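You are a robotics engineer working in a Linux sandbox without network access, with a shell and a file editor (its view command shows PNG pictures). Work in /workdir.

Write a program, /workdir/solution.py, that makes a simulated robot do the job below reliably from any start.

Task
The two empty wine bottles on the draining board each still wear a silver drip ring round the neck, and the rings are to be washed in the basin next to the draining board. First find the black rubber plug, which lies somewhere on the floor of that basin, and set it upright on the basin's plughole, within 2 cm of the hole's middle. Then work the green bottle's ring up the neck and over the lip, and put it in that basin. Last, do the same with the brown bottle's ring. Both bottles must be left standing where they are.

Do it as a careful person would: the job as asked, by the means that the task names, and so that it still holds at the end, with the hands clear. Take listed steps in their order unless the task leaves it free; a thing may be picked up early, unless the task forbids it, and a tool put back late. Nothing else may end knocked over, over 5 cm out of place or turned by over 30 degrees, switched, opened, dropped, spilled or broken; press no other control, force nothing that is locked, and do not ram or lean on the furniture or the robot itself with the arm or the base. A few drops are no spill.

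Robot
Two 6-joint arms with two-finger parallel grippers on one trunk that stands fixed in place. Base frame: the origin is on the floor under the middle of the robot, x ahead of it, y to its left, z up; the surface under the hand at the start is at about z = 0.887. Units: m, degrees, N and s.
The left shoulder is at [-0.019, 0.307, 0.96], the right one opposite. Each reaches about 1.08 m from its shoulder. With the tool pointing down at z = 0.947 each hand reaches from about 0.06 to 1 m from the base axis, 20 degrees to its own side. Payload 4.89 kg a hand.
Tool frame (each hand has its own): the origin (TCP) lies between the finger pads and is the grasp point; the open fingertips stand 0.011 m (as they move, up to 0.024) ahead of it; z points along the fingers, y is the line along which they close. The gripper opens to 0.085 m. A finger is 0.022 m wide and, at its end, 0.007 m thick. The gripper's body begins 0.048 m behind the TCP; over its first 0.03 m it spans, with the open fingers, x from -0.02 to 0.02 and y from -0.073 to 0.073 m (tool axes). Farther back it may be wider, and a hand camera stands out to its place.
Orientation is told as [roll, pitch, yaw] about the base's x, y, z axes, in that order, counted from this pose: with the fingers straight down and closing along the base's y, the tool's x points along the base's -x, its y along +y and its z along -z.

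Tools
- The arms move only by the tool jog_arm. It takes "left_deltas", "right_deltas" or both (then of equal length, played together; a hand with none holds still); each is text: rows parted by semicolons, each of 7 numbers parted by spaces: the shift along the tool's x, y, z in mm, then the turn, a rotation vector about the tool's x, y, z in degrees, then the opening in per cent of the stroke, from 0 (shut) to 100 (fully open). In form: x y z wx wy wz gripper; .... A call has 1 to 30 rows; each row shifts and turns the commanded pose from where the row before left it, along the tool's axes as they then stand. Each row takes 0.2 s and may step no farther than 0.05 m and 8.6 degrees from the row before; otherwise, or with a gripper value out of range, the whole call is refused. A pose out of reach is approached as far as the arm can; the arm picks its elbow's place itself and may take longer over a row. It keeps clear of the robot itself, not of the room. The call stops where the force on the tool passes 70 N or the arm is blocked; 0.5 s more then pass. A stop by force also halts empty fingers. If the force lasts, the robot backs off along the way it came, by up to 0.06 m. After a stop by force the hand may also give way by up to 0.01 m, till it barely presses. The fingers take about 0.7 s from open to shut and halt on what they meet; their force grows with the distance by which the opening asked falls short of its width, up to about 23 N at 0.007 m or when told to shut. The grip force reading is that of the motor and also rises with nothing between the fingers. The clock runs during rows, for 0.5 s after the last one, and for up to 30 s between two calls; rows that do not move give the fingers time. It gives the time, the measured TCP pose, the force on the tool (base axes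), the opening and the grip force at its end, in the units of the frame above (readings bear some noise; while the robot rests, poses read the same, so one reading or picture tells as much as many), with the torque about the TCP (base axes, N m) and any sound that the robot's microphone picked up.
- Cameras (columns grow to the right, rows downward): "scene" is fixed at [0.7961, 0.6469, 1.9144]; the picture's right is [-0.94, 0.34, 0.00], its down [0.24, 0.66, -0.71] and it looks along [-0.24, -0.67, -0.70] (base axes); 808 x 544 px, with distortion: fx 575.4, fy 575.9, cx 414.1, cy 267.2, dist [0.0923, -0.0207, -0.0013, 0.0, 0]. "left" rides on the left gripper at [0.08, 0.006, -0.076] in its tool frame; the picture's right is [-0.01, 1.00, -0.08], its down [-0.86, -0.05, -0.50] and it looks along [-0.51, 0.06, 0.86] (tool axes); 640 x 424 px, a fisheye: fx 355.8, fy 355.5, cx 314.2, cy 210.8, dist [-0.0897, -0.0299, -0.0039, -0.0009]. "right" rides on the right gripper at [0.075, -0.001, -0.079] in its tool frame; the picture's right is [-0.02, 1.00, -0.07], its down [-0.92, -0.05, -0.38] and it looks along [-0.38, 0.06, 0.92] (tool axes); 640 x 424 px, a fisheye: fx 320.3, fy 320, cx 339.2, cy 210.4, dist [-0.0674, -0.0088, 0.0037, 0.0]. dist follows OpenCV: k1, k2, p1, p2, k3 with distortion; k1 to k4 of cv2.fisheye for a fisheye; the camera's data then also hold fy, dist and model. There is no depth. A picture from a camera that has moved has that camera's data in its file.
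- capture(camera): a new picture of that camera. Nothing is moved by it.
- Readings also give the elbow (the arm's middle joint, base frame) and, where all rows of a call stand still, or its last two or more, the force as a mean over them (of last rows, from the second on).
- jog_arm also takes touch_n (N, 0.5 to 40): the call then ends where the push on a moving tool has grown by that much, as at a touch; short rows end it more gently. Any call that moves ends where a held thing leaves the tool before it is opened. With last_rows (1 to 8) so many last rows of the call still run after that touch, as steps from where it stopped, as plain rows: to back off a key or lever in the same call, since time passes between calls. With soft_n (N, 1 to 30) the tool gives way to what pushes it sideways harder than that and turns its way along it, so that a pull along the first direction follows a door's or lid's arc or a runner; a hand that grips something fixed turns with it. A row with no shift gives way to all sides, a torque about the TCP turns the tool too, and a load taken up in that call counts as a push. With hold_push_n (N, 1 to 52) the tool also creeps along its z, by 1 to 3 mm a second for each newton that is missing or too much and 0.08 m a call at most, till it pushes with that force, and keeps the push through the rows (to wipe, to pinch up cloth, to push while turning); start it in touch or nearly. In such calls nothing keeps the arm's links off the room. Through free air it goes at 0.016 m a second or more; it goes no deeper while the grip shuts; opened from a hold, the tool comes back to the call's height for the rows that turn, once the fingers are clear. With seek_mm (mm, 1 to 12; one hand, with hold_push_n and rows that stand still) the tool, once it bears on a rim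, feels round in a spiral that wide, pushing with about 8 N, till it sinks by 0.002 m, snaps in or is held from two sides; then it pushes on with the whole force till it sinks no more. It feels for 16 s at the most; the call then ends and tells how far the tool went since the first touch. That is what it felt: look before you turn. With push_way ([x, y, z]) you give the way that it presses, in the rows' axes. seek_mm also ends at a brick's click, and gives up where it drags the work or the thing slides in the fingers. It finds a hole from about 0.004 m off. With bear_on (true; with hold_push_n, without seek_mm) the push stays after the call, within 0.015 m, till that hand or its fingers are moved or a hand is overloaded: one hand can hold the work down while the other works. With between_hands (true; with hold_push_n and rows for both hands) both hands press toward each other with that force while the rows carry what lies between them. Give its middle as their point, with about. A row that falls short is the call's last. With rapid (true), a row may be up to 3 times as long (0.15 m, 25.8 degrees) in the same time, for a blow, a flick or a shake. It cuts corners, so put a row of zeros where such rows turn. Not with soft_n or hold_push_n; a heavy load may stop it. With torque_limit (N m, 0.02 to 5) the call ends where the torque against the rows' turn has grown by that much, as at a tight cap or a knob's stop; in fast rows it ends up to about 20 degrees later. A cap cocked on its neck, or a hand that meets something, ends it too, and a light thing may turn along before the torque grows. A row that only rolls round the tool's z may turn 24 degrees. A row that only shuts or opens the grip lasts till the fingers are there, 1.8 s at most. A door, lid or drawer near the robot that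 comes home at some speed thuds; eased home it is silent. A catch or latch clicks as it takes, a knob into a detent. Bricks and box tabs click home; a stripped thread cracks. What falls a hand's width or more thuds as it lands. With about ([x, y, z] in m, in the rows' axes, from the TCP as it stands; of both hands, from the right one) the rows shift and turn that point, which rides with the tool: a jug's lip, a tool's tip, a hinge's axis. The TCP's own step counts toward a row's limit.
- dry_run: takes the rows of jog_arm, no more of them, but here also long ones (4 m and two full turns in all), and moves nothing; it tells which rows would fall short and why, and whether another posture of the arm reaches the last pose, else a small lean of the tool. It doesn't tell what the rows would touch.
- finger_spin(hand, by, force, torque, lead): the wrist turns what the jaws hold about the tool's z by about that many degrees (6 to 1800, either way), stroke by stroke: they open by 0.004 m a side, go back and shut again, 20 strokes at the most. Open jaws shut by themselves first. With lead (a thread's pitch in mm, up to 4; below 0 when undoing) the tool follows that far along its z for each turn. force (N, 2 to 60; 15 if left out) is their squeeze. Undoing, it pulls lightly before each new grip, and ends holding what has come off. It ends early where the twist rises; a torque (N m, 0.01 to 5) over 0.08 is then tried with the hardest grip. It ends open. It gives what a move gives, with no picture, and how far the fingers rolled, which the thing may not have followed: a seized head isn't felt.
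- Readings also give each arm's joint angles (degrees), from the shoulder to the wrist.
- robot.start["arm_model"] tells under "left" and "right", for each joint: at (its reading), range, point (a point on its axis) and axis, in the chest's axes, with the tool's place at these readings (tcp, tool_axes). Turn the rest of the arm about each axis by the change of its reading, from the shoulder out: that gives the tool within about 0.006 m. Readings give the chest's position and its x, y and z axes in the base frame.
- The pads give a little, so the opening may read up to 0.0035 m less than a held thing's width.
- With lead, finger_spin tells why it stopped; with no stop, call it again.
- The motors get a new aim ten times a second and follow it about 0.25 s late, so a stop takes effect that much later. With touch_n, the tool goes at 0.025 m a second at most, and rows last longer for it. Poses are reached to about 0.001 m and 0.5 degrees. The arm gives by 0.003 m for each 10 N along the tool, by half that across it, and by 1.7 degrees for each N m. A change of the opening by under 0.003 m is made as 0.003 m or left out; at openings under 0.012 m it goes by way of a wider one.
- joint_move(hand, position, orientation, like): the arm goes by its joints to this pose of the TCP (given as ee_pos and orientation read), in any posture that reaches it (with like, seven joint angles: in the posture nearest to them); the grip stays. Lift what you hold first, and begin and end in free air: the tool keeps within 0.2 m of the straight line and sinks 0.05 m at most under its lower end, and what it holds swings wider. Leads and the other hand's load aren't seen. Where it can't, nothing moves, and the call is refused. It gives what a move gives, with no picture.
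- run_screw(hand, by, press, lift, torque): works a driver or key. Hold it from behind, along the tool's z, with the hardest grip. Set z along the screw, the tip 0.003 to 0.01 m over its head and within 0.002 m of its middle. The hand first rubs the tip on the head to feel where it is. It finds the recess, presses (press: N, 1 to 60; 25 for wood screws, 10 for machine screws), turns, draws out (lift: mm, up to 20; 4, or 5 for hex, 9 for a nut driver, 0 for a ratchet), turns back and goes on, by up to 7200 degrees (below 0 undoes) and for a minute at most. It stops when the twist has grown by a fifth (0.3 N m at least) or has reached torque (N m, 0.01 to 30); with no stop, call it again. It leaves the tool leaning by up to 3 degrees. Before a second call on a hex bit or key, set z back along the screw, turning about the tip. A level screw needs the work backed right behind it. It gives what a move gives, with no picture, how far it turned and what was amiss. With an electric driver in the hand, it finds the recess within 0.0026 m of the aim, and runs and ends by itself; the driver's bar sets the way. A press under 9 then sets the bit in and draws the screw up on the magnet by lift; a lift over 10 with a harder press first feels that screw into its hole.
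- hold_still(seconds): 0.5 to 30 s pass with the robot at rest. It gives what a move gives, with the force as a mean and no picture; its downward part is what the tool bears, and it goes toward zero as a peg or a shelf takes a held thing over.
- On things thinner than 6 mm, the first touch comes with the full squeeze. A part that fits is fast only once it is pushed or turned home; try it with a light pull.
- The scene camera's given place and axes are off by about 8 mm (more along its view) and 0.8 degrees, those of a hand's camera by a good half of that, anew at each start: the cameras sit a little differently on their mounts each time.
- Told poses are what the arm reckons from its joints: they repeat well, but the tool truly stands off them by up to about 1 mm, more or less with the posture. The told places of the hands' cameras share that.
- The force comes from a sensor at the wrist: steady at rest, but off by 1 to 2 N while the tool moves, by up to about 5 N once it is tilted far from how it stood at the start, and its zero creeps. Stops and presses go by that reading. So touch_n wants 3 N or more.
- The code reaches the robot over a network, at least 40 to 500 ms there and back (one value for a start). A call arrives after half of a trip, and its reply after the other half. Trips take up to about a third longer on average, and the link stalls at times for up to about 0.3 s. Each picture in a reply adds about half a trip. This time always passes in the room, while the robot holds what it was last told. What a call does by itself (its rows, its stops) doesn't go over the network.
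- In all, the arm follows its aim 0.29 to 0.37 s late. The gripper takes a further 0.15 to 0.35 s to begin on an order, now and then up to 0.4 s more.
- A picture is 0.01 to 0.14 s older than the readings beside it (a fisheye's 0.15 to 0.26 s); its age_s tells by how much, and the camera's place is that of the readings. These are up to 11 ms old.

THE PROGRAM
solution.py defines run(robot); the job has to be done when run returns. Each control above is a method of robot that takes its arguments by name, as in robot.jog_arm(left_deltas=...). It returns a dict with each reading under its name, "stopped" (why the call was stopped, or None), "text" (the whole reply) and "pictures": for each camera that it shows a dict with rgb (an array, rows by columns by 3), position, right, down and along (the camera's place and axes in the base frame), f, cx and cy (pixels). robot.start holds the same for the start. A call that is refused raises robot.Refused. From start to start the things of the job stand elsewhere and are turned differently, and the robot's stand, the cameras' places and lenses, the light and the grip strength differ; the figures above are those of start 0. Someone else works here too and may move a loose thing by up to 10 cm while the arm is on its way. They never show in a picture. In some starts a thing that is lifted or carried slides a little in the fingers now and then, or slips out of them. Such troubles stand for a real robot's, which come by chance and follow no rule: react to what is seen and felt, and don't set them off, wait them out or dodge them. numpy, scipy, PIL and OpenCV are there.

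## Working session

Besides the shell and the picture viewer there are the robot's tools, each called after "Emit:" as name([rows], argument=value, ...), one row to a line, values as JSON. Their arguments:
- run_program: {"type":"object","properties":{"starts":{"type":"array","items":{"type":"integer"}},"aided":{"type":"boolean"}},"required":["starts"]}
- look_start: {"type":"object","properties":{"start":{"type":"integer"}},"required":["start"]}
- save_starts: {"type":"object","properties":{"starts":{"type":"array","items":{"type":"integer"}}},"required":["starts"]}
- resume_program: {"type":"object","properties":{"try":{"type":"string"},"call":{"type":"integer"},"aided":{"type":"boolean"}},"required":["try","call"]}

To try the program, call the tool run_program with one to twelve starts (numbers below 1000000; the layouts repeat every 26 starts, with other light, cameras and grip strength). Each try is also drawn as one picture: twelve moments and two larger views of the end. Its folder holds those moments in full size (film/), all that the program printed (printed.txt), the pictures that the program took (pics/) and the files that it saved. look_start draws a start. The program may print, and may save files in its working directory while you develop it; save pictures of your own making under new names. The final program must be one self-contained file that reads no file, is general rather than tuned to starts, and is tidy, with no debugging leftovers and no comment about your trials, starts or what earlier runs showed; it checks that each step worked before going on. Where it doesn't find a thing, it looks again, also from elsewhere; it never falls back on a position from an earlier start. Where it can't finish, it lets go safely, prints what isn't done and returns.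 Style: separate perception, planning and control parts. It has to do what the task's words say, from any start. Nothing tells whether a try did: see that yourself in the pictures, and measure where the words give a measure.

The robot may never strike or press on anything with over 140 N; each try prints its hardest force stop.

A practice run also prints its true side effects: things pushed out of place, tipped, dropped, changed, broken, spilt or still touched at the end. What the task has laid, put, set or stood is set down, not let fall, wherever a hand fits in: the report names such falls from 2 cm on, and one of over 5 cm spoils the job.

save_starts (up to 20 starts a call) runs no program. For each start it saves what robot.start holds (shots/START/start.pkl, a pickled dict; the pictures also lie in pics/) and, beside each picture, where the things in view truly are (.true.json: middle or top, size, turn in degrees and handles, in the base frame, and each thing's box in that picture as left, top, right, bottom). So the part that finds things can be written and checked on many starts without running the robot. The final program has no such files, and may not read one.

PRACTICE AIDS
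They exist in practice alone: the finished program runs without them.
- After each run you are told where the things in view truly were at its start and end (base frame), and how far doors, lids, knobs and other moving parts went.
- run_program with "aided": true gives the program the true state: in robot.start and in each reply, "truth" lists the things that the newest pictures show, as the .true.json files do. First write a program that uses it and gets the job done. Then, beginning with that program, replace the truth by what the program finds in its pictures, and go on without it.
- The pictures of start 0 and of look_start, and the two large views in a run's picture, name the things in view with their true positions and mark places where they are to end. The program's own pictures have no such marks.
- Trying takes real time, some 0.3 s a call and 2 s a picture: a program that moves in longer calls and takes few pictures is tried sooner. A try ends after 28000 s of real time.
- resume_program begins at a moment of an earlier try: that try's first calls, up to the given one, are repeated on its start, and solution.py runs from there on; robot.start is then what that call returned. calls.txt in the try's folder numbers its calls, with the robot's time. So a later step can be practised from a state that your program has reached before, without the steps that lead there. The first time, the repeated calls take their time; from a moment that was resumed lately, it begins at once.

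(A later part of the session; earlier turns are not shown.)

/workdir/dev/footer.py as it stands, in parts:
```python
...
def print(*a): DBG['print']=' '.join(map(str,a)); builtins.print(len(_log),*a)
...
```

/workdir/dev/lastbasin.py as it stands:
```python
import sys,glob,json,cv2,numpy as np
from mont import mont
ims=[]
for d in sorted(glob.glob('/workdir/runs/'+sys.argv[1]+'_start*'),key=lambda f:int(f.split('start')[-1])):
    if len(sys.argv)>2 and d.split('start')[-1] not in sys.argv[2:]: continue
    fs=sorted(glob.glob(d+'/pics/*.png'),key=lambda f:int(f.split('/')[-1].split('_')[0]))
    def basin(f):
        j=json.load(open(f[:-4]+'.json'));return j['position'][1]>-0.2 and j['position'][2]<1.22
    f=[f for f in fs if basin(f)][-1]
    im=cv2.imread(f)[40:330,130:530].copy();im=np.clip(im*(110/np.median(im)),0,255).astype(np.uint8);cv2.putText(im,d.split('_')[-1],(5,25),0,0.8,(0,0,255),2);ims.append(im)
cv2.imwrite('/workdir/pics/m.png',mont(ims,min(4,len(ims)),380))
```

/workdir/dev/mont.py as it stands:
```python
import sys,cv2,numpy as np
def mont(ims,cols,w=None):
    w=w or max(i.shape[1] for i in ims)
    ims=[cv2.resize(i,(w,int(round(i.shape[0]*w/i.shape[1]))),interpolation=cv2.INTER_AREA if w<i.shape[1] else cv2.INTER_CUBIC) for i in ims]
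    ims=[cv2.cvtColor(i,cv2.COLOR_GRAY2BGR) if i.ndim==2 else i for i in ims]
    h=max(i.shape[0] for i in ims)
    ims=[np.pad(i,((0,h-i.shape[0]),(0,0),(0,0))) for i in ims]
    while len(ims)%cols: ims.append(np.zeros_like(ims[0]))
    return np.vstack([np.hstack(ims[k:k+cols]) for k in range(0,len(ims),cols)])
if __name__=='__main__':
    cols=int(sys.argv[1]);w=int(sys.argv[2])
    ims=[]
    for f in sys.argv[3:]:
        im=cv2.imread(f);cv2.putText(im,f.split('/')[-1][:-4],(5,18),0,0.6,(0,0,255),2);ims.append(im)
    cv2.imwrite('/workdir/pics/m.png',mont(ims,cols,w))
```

View /workdir/pics/m.png

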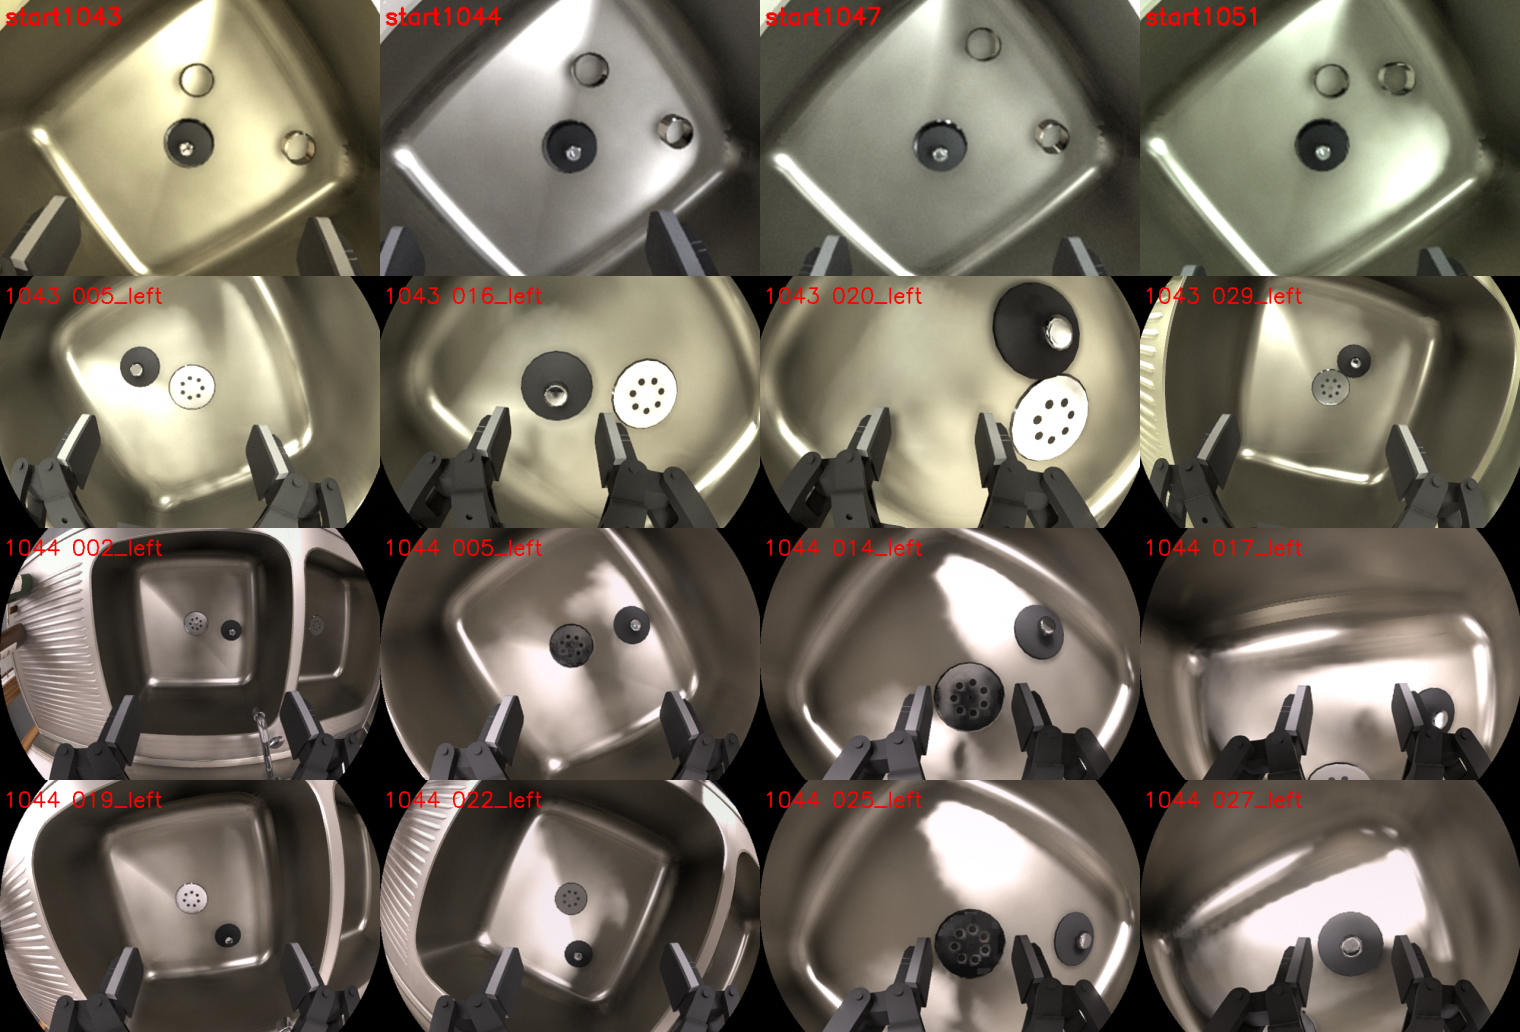

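Emit:
run_program(starts=[1052,1053,1054,1055,1056,1057,1058,1060,1061,1063,1064,1065])

```text
start 1052: the program ran to its end; ended at 187 s after 88 calls; force stops 0; side effects: none; picture: runs/015_start1052/film.png
truly, at the start (base frame, m): sink plug middle [0.682, 0.024, 0.658], turned -119.0 degrees; right sink bowl plughole top [0.729, 0.102, 0.644], turned -86.0 degrees; napkin ring middle [0.814, -0.346, 1.127], turned 107.0 degrees; right sink bowl middle [0.729, 0.102, 0.758], turned -86.0 degrees; napkin ring middle [0.984, -0.476, 1.127], turned 79.0 degrees; empty wine bottle middle [0.814, -0.346, 1.039], turned 107.0 degrees; empty wine bottle middle [0.984, -0.476, 1.039], turned 79.0 degrees
truly, at the end (base frame, m): sink plug middle [0.729, 0.102, 0.665], turned -119.0 degrees; right sink bowl plughole top [0.729, 0.102, 0.644], turned -86.0 degrees; napkin ring middle [0.672, 0.035, 0.66], turned 2.0 degrees; right sink bowl middle [0.729, 0.102, 0.758], turned -86.0 degrees; napkin ring middle [0.601, 0.076, 0.66], turned -49.0 degrees; empty wine bottle middle [0.814, -0.346, 1.039], turned 107.0 degrees; empty wine bottle middle [0.984, -0.476, 1.039], turned 79.0 degrees
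truly, parts that move: mixer spout turns from -45 (shut) to 45 (open) degrees: 19 at the start, 19 to 19 on the way, 19 at the end; mixer lever turns from 0 (shut) to 28 (open) degrees: -0 at the start, -0 to -0 on the way, -0 at the end; mixer head turns from -60 (shut) to 60 (open) degrees: -60 at the start, -60 to -60 on the way, -60 at the end; extractor switch turns from -10 (shut) to 10 (open) degrees: -10 at the start, -10 to -10 on the way, -10 at the end
Done: the plug is on and both rings are in the basin.

start 1053: the program ran to its end; ended at 206 s after 88 calls; force stops 0; side effects: none; picture: runs/015_start1053/film.png
truly, at the start (base frame, m): sink plug middle [0.644, 0.095, 0.662], turned -134.0 degrees; right sink bowl plughole top [0.742, 0.051, 0.647], turned -89.0 degrees; napkin ring middle [0.719, -0.276, 1.127], turned -31.0 degrees; right sink bowl middle [0.742, 0.051, 0.761], turned -89.0 degrees; napkin ring middle [0.79, -0.386, 1.127], turned -160.0 degrees; empty wine bottle middle [0.719, -0.276, 1.033], turned 148.0 degrees; empty wine bottle middle [0.79, -0.386, 1.033], turned -177.0 degrees
truly, at the end (base frame, m): sink plug middle [0.741, 0.053, 0.668], turned -134.0 degrees; right sink bowl plughole top [0.742, 0.051, 0.647], turned -89.0 degrees; napkin ring middle [0.681, -0.017, 0.663], turned -150.0 degrees; right sink bowl middle [0.742, 0.051, 0.761], turned -89.0 degrees; napkin ring middle [0.607, 0.119, 0.663], turned -9.0 degrees; empty wine bottle middle [0.719, -0.276, 1.033], turned 148.0 degrees; empty wine bottle middle [0.79, -0.386, 1.033], turned -177.0 degrees
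truly, parts that move: mixer spout turns from -45 (shut) to 45 (open) degrees: 19 at the start, 19 to 19 on the way, 19 at the end; mixer lever turns from 0 (shut) to 28 (open) degrees: -0 at the start, -0 to -0 on the way, -0 at the end; mixer head turns from -60 (shut) to 60 (open) degrees: -60 at the start, -60 to -60 on the way, -60 at the end
Done: the plug is on and both rings are in the basin.

start 1054: the program ran to its end; ended at 180 s after 89 calls; force stops 0; side effects: none; picture: runs/015_start1054/film.png
truly, at the start (base frame, m): sink plug middle [0.754, 0.113, 0.653], turned 2.0 degrees; right sink bowl plughole top [0.783, 0.057, 0.639], turned -90.0 degrees; napkin ring middle [0.674, -0.459, 1.106], turned 92.0 degrees; right sink bowl middle [0.783, 0.057, 0.753], turned -90.0 degrees; napkin ring middle [0.908, -0.525, 1.106], turned 135.0 degrees; empty wine bottle middle [0.674, -0.459, 1.02], turned 92.0 degrees; empty wine bottle middle [0.908, -0.525, 1.02], turned 135.0 degrees
truly, at the end (base frame, m): sink plug middle [0.782, 0.058, 0.66], turned 2.0 degrees; right sink bowl plughole top [0.783, 0.057, 0.639], turned -90.0 degrees; napkin ring middle [0.696, -0.012, 0.654], turned -9.0 degrees; right sink bowl middle [0.783, 0.057, 0.753], turned -90.0 degrees; napkin ring middle [0.65, 0.058, 0.654], turned -11.0 degrees; empty wine bottle middle [0.674, -0.459, 1.02], turned 92.0 degrees; empty wine bottle middle [0.907, -0.526, 1.02], turned 135.0 degrees
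truly, parts that move: mixer spout turns from -45 (shut) to 45 (open) degrees: 19 at the start, 19 to 19 on the way, 19 at the end; mixer lever turns from 0 (shut) to 28 (open) degrees: -0 at the start, -0 to -0 on the way, -0 at the end; mixer head turns from -60 (shut) to 60 (open) degrees: -60 at the start, -60 to -60 on the way, -60 at the end
Done: the plug is on and both rings are in the basin.

start 1055: the program ran to its end; ended at 240 s after 121 calls; force stops 0; side effects: none; picture: runs/015_start1055/film.png
truly, at the start (base frame, m): sink plug middle [0.841, 0.198, 0.655], turned 83.0 degrees; right sink bowl plughole top [0.766, 0.085, 0.641], turned -85.0 degrees; napkin ring middle [0.721, -0.279, 1.115], turned 2.0 degrees; right sink bowl middle [0.766, 0.085, 0.755], turned -85.0 degrees; napkin ring middle [0.846, -0.432, 1.115], turned 10.0 degrees; empty wine bottle middle [0.721, -0.279, 1.03], turned 2.0 degrees; empty wine bottle middle [0.846, -0.432, 1.03], turned 10.0 degrees
truly, at the end (base frame, m): sink plug middle [0.766, 0.087, 0.662], turned 85.0 degrees; right sink bowl plughole top [0.766, 0.085, 0.641], turned -85.0 degrees; napkin ring middle [0.687, 0.009, 0.655], turned -105.0 degrees; right sink bowl middle [0.766, 0.085, 0.755], turned -85.0 degrees; napkin ring middle [0.626, 0.14, 0.655], turned -180.0 degrees; empty wine bottle middle [0.72, -0.279, 1.03], turned 2.0 degrees; empty wine bottle middle [0.846, -0.432, 1.03], turned 10.0 degrees
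truly, parts that move: mixer spout turns from -45 (shut) to 45 (open) degrees: 19 at the start, 19 to 19 on the way, 19 at the end; mixer lever turns from 0 (shut) to 28 (open) degrees: -0 at the start, -0 to -0 on the way, -0 at the end; mixer head turns from -60 (shut) to 60 (open) degrees: -60 at the start, -60 to -60 on the way, -60 at the end; extractor switch turns from -10 (shut) to 10 (open) degrees: -10 at the start, -10 to -10 on the way, -10 at the end
Setback in setting the plug on the plughole: the fingers shut to 0 mm, so they don't hold the plug's knob
Setback in putting the green bottle's ring in the basin: what the fingers held slipped out
Done: the plug is on and both rings are in the basin.

start 1056: the program ran to its end; ended at 243 s after 97 calls; force stops 0; side effects: none; picture: runs/015_start1056/film.png
truly, at the start (base frame, m): sink plug middle [0.74, 0.088, 0.662], turned 71.0 degrees; right sink bowl plughole top [0.731, -0.006, 0.647], turned -93.0 degrees; napkin ring middle [0.575, -0.315, 1.102], turned 78.0 degrees; right sink bowl middle [0.731, -0.006, 0.761], turned -93.0 degrees; napkin ring middle [0.692, -0.462, 1.102], turned -156.0 degrees; empty wine bottle middle [0.575, -0.315, 1.022], turned 78.0 degrees; empty wine bottle middle [0.692, -0.462, 1.022], turned -156.0 degrees
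truly, at the end (base frame, m): sink plug middle [0.73, -0.006, 0.669], turned 139.0 degrees; right sink bowl plughole top [0.731, -0.006, 0.647], turned -93.0 degrees; napkin ring middle [0.66, -0.073, 0.663], turned -47.0 degrees; right sink bowl middle [0.731, -0.006, 0.761], turned -93.0 degrees; empty wine bottle middle [0.575, -0.315, 1.022], turned 78.0 degrees; empty wine bottle middle [0.692, -0.463, 1.022], turned -156.0 degrees
truly, parts that move: mixer spout turns from -45 (shut) to 45 (open) degrees: 19 at the start, 19 to 19 on the way, 19 at the end; mixer lever turns from 0 (shut) to 28 (open) degrees: -0 at the start, -0 to -0 on the way, -0 at the end; mixer head turns from -60 (shut) to 60 (open) degrees: -60 at the start, -60 to -60 on the way, -60 at the end
Setback in setting the plug on the plughole: the plug isn't where it was
Done: the plug is on and both rings are in the basin.

start 1057: the program ran to its end; ended at 184 s after 88 calls; force stops 0; side effects: none; picture: runs/015_start1057/film.png
truly, at the start (base frame, m): sink plug middle [0.695, 0.073, 0.67], turned -160.0 degrees; right sink bowl plughole top [0.78, 0.112, 0.656], turned -84.0 degrees; napkin ring middle [0.778, -0.243, 1.127], turned 30.0 degrees; right sink bowl middle [0.78, 0.112, 0.77], turned -84.0 degrees; napkin ring middle [0.834, -0.497, 1.127], turned 72.0 degrees; empty wine bottle middle [0.778, -0.243, 1.039], turned 30.0 degrees; empty wine bottle middle [0.834, -0.496, 1.039], turned 73.0 degrees
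truly, at the end (base frame, m): sink plug middle [0.779, 0.113, 0.677], turned -164.0 degrees; right sink bowl plughole top [0.78, 0.112, 0.656], turned -84.0 degrees; napkin ring middle [0.652, 0.052, 0.67], turned -110.0 degrees; right sink bowl middle [0.78, 0.112, 0.77], turned -84.0 degrees; napkin ring middle [0.651, 0.175, 0.67], turned -91.0 degrees; empty wine bottle middle [0.778, -0.243, 1.039], turned 30.0 degrees; empty wine bottle middle [0.834, -0.496, 1.039], turned 73.0 degrees
truly, parts that move: mixer spout turns from -45 (shut) to 45 (open) degrees: 19 at the start, 19 to 19 on the way, 19 at the end; mixer head turns from -60 (shut) to 60 (open) degrees: -60 at the start, -60 to -60 on the way, -60 at the end; mixer lever turns from 0 (shut) to 28 (open) degrees: -0 at the start, -0 to -0 on the way, -0 at the end; extractor switch turns from -10 (shut) to 10 (open) degrees: -10 at the start, -10 to -10 on the way, -10 at the end
Done: the plug is on and both rings are in the basin.

start 1058: the program ran to its end; ended at 206 s after 88 calls; force stops 0; side effects: none; picture: runs/015_start1058/film.png
truly, at the start (base frame, m): sink plug middle [0.697, -0.067, 0.653], turned -26.0 degrees; right sink bowl plughole top [0.757, -0.004, 0.638], turned -90.0 degrees; napkin ring middle [0.588, -0.34, 1.126], turned 36.0 degrees; right sink bowl middle [0.757, -0.004, 0.752], turned -90.0 degrees; napkin ring middle [0.626, -0.602, 1.126], turned -125.0 degrees; empty wine bottle middle [0.588, -0.34, 1.034], turned 36.0 degrees; empty wine bottle middle [0.626, -0.602, 1.034], turned -125.0 degrees; wine cork middle [0.504, -0.54, 0.899], turned -99.0 degrees
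truly, at the end (base frame, m): sink plug middle [0.758, -0.004, 0.659], turned -31.0 degrees; right sink bowl plughole top [0.757, -0.004, 0.638], turned -90.0 degrees; napkin ring middle [0.697, -0.07, 0.653], turned -78.0 degrees; right sink bowl middle [0.757, -0.004, 0.752], turned -90.0 degrees; napkin ring middle [0.624, 0.088, 0.653], turned 44.0 degrees; empty wine bottle middle [0.588, -0.34, 1.034], turned 36.0 degrees; empty wine bottle middle [0.626, -0.602, 1.034], turned -125.0 degrees
truly, parts that move: mixer spout turns from -45 (shut) to 45 (open) degrees: 19 at the start, 19 to 19 on the way, 19 at the end; mixer lever turns from 0 (shut) to 28 (open) degrees: -0 at the start, -0 to -0 on the way, -0 at the end; mixer head turns from -60 (shut) to 60 (open) degrees: -60 at the start, -60 to -60 on the way, -60 at the end
Done: the plug is on and both rings are in the basin.

start 1060: the program ran to its end; ended at 207 s after 87 calls; force stops 0; side effects: none; picture: runs/015_start1060/film.png
truly, at the start (base frame, m): sink plug middle [0.621, -0.008, 0.661], turned -55.0 degrees; right sink bowl plughole top [0.733, -0.033, 0.647], turned -93.0 degrees; napkin ring middle [0.756, -0.311, 1.131], turned 105.0 degrees; right sink bowl middle [0.733, -0.033, 0.761], turned -93.0 degrees; napkin ring middle [0.893, -0.39, 1.131], turned 25.0 degrees; empty wine bottle middle [0.756, -0.311, 1.039], turned 105.0 degrees; empty wine bottle middle [0.893, -0.39, 1.039], turned 25.0 degrees
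truly, at the end (base frame, m): sink plug middle [0.732, -0.031, 0.668], turned -63.0 degrees; right sink bowl plughole top [0.733, -0.033, 0.647], turned -93.0 degrees; napkin ring middle [0.844, -0.042, 0.663], turned 51.0 degrees; right sink bowl middle [0.733, -0.033, 0.761], turned -93.0 degrees; napkin ring middle [0.666, -0.101, 0.663], turned -104.0 degrees; empty wine bottle middle [0.756, -0.311, 1.039], turned 105.0 degrees; empty wine bottle middle [0.894, -0.39, 1.039], turned 25.0 degrees
truly, parts that move: mixer spout turns from -45 (shut) to 45 (open) degrees: 19 at the start, 19 to 19 on the way, 19 at the end; mixer lever turns from 0 (shut) to 28 (open) degrees: -0 at the start, -0 to -0 on the way, -0 at the end; mixer head turns from -60 (shut) to 60 (open) degrees: -60 at the start, -60 to -60 on the way, -60 at the end; extractor switch turns from -10 (shut) to 10 (open) degrees: -10 at the start, -10 to -10 on the way, -10 at the end
Done: the plug is on and both rings are in the basin.

start 1061: the program ran to its end; ended at 190 s after 87 calls; force stops 0; side effects: none; picture: runs/015_start1061/film.png
truly, at the start (base frame, m): sink plug middle [0.697, 0.091, 0.659], turned 97.0 degrees; right sink bowl plughole top [0.76, 0.096, 0.644], turned -83.0 degrees; napkin ring middle [0.59, -0.343, 1.129], turned 165.0 degrees; right sink bowl middle [0.76, 0.096, 0.758], turned -83.0 degrees; napkin ring middle [0.851, -0.349, 1.129], turned 36.0 degrees; empty wine bottle middle [0.59, -0.343, 1.037], turned 165.0 degrees; empty wine bottle middle [0.851, -0.349, 1.037], turned 36.0 degrees; wine cork middle [0.659, -0.481, 0.905], turned -27.0 degrees
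truly, at the end (base frame, m): sink plug middle [0.759, 0.096, 0.665], turned 97.0 degrees; right sink bowl plughole top [0.76, 0.096, 0.644], turned -83.0 degrees; napkin ring middle [0.683, 0.021, 0.66], turned 55.0 degrees; right sink bowl middle [0.76, 0.096, 0.758], turned -83.0 degrees; napkin ring middle [0.618, 0.147, 0.66], turned 180.0 degrees; empty wine bottle middle [0.59, -0.343, 1.037], turned 165.0 degrees; empty wine bottle middle [0.851, -0.349, 1.037], turned 36.0 degrees
truly, parts that move: mixer spout turns from -45 (shut) to 45 (open) degrees: 19 at the start, 19 to 19 on the way, 19 at the end; mixer lever turns from 0 (shut) to 28 (open) degrees: -0 at the start, -0 to -0 on the way, -0 at the end; mixer head turns from -60 (shut) to 60 (open) degrees: -60 at the start, -60 to -60 on the way, -60 at the end; extractor switch turns from -10 (shut) to 10 (open) degrees: -10 at the start, -10 to -10 on the way, -10 at the end
Done: the plug is on and both rings are in the basin.

start 1063: the program ran to its end; ended at 266 s after 112 calls; force stops 0; side effects: none; picture: runs/015_start1063/film.png
truly, at the start (base frame, m): sink plug middle [0.655, 0.026, 0.668], turned -137.0 degrees; right sink bowl plughole top [0.757, -0.017, 0.654], turned -94.0 degrees; napkin ring middle [0.524, -0.288, 1.12], turned 104.0 degrees; right sink bowl middle [0.757, -0.017, 0.768], turned -94.0 degrees; napkin ring middle [0.711, -0.397, 1.12], turned -100.0 degrees; empty wine bottle middle [0.524, -0.288, 1.037], turned 104.0 degrees; empty wine bottle middle [0.711, -0.397, 1.037], turned -100.0 degrees; wine cork middle [0.505, -0.529, 0.915], turned -49.0 degrees
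truly, at the end (base frame, m): sink plug middle [0.756, -0.016, 0.675], turned -136.0 degrees; right sink bowl plughole top [0.757, -0.017, 0.654], turned -94.0 degrees; napkin ring middle [0.62, -0.03, 0.669], turned -11.0 degrees; right sink bowl middle [0.757, -0.017, 0.768], turned -94.0 degrees; napkin ring middle [0.822, 0.069, 0.669], turned -128.0 degrees; empty wine bottle middle [0.524, -0.288, 1.037], turned 104.0 degrees; empty wine bottle middle [0.711, -0.397, 1.037], turned -100.0 degrees
truly, parts that move: mixer spout turns from -45 (shut) to 45 (open) degrees: 19 at the start, 19 to 19 on the way, 19 at the end; mixer lever turns from 0 (shut) to 28 (open) degrees: -0 at the start, -0 to -0 on the way, -0 at the end; mixer head turns from -60 (shut) to 60 (open) degrees: -60 at the start, -60 to -60 on the way, -60 at the end
Setback in setting the plug on the plughole: the plug isn't where it was
Done: the plug is on and both rings are in the basin.

start 1064: the program ran to its end; ended at 186 s after 88 calls; force stops 0; side effects: none; picture: runs/015_start1064/film.png
truly, at the start (base frame, m): sink plug middle [0.738, 0.092, 0.654], turned -4.0 degrees; right sink bowl plughole top [0.801, 0.071, 0.64], turned -84.0 degrees; napkin ring middle [0.772, -0.211, 1.093], turned -121.0 degrees; right sink bowl middle [0.801, 0.071, 0.754], turned -84.0 degrees; napkin ring middle [0.79, -0.356, 1.093], turned 20.0 degrees; empty wine bottle middle [0.772, -0.211, 1.014], turned -121.0 degrees; empty wine bottle middle [0.79, -0.356, 1.014], turned 20.0 degrees; wine cork middle [0.621, -0.48, 0.901], turned -53.0 degrees
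truly, at the end (base frame, m): sink plug middle [0.8, 0.072, 0.661], turned -4.0 degrees; right sink bowl plughole top [0.801, 0.071, 0.64], turned -84.0 degrees; napkin ring middle [0.669, -0.011, 0.654], turned 106.0 degrees; right sink bowl middle [0.801, 0.071, 0.754], turned -84.0 degrees; napkin ring middle [0.654, 0.119, 0.654], turned -170.0 degrees; empty wine bottle middle [0.772, -0.211, 1.014], turned -121.0 degrees; empty wine bottle middle [0.79, -0.356, 1.014], turned 20.0 degrees
truly, parts that move: mixer spout turns from -45 (shut) to 45 (open) degrees: 19 at the start, 19 to 19 on the way, 19 at the end; mixer lever turns from 0 (shut) to 28 (open) degrees: -0 at the start, -0 to -0 on the way, -0 at the end; mixer head turns from -60 (shut) to 60 (open) degrees: -60 at the start, -60 to -60 on the way, -60 at the end
Done: the plug is on and both rings are in the basin.

start 1065: the program ran to its end; ended at 212 s after 87 calls; force stops 0; side effects: none; picture: runs/015_start1065/film.png
truly, at the start (base frame, m): sink plug middle [0.7, 0.097, 0.661], turned -135.0 degrees; right sink bowl plughole top [0.761, 0.081, 0.646], turned -83.0 degrees; napkin ring middle [0.641, -0.188, 1.111], turned 90.0 degrees; right sink bowl middle [0.761, 0.081, 0.76], turned -83.0 degrees; napkin ring middle [0.911, -0.329, 1.111], turned -14.0 degrees; empty wine bottle middle [0.641, -0.188, 1.027], turned 90.0 degrees; empty wine bottle middle [0.911, -0.329, 1.027], turned -14.0 degrees
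truly, at the end (base frame, m): sink plug middle [0.76, 0.082, 0.667], turned -135.0 degrees; right sink bowl plughole top [0.761, 0.081, 0.646], turned -83.0 degrees; napkin ring middle [0.631, 0.047, 0.661], turned -61.0 degrees; right sink bowl middle [0.761, 0.081, 0.76], turned -83.0 degrees; napkin ring middle [0.708, 0.006, 0.661], turned -100.0 degrees; empty wine bottle middle [0.641, -0.188, 1.027], turned 90.0 degrees; empty wine bottle middle [0.911, -0.329, 1.027], turned -14.0 degrees
truly, parts that move: mixer spout turns from -45 (shut) to 45 (open) degrees: 19 at the start, 19 to 19 on the way, 19 at the end; mixer lever turns from 0 (shut) to 28 (open) degrees: -0 at the start, -0 to -0 on the way, -0 at the end; mixer head turns from -60 (shut) to 60 (open) degrees: -60 at the start, -60 to -60 on the way, -60 at the end; extractor switch turns from -10 (shut) to 10 (open) degrees: -10 at the start, -10 to -10 on the way, -10 at the end
Done: the plug is on and both rings are in the basin.
```

```bash
cd /workdir/dev; python lastbasin.py 015 1055 1056 1063; python - <<'E'
import glob,cv2,numpy as np
from mont import mont
top=cv2.imread('/workdir/pics/m.png');ims=np.hsplit(top,3)
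f=sorted(glob.glob('/workdir/runs/015_start1055/film/*'));print([x.split('/')[-1] for x in f][-4:])
ims=[cv2.resize(i,(640,424)) for i in list(ims)+[cv2.imread(x) for x in f if x.endswith(('png','jpg'))][-2:]]
for s,cam,sel in ((1055,'left',range(2,7)),(1056,'left',range(2,7)),(1063,'left',range(2,7)),(1055,'right',range(7,12))):
    fs=sorted(glob.glob(f'/workdir/runs/015_start{s}/pics/*{cam}.png'),key=lambda f:int(f.split('/')[-1].split('_')[0]))
    for f in [fs[k] for k in sel if k<len(fs)]:
        im=cv2.imread(f);cv2.putText(im,f'{s} '+f.split('/')[-1][:-4],(5,45),0,1.3,(0,0,255),3);ims.append(im)
cv2.imwrite('/workdir/pics/m.png',mont(ims,5,310))
E
cmp /workdir/solution.py /workdir/runs/015_start1055/solution.py && echo same file
```

```text
['08_151s.png', '09_180s.png', '10_201s.png', '11_240s.png']
same file
```

View /workdir/pics/m.png

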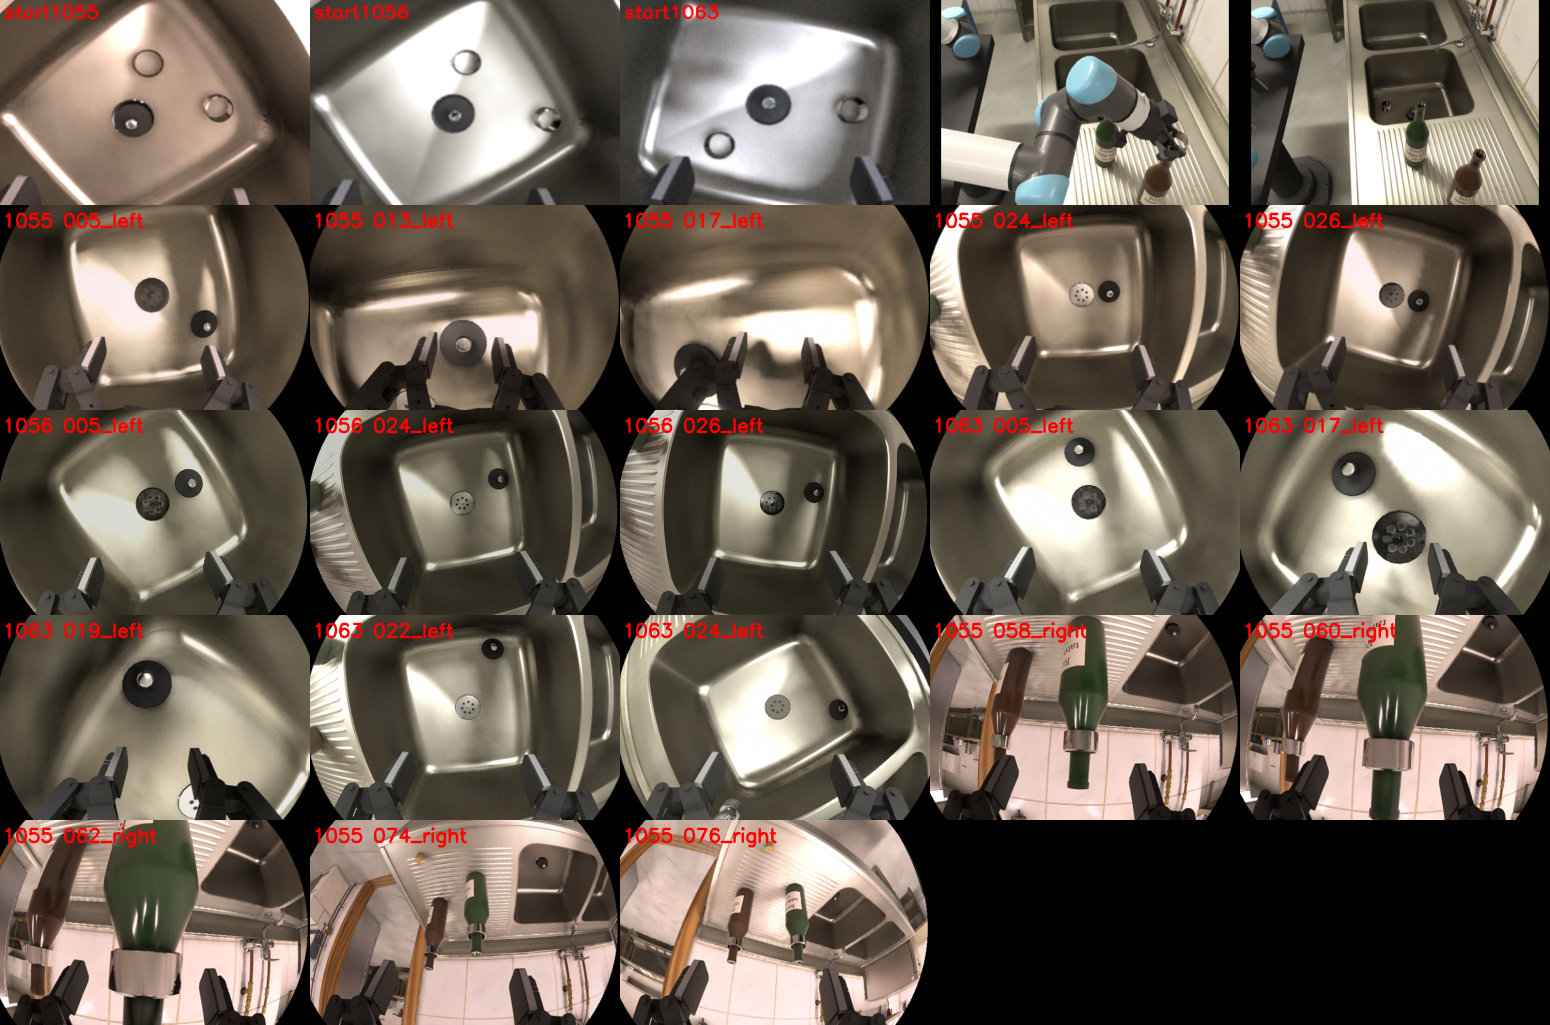

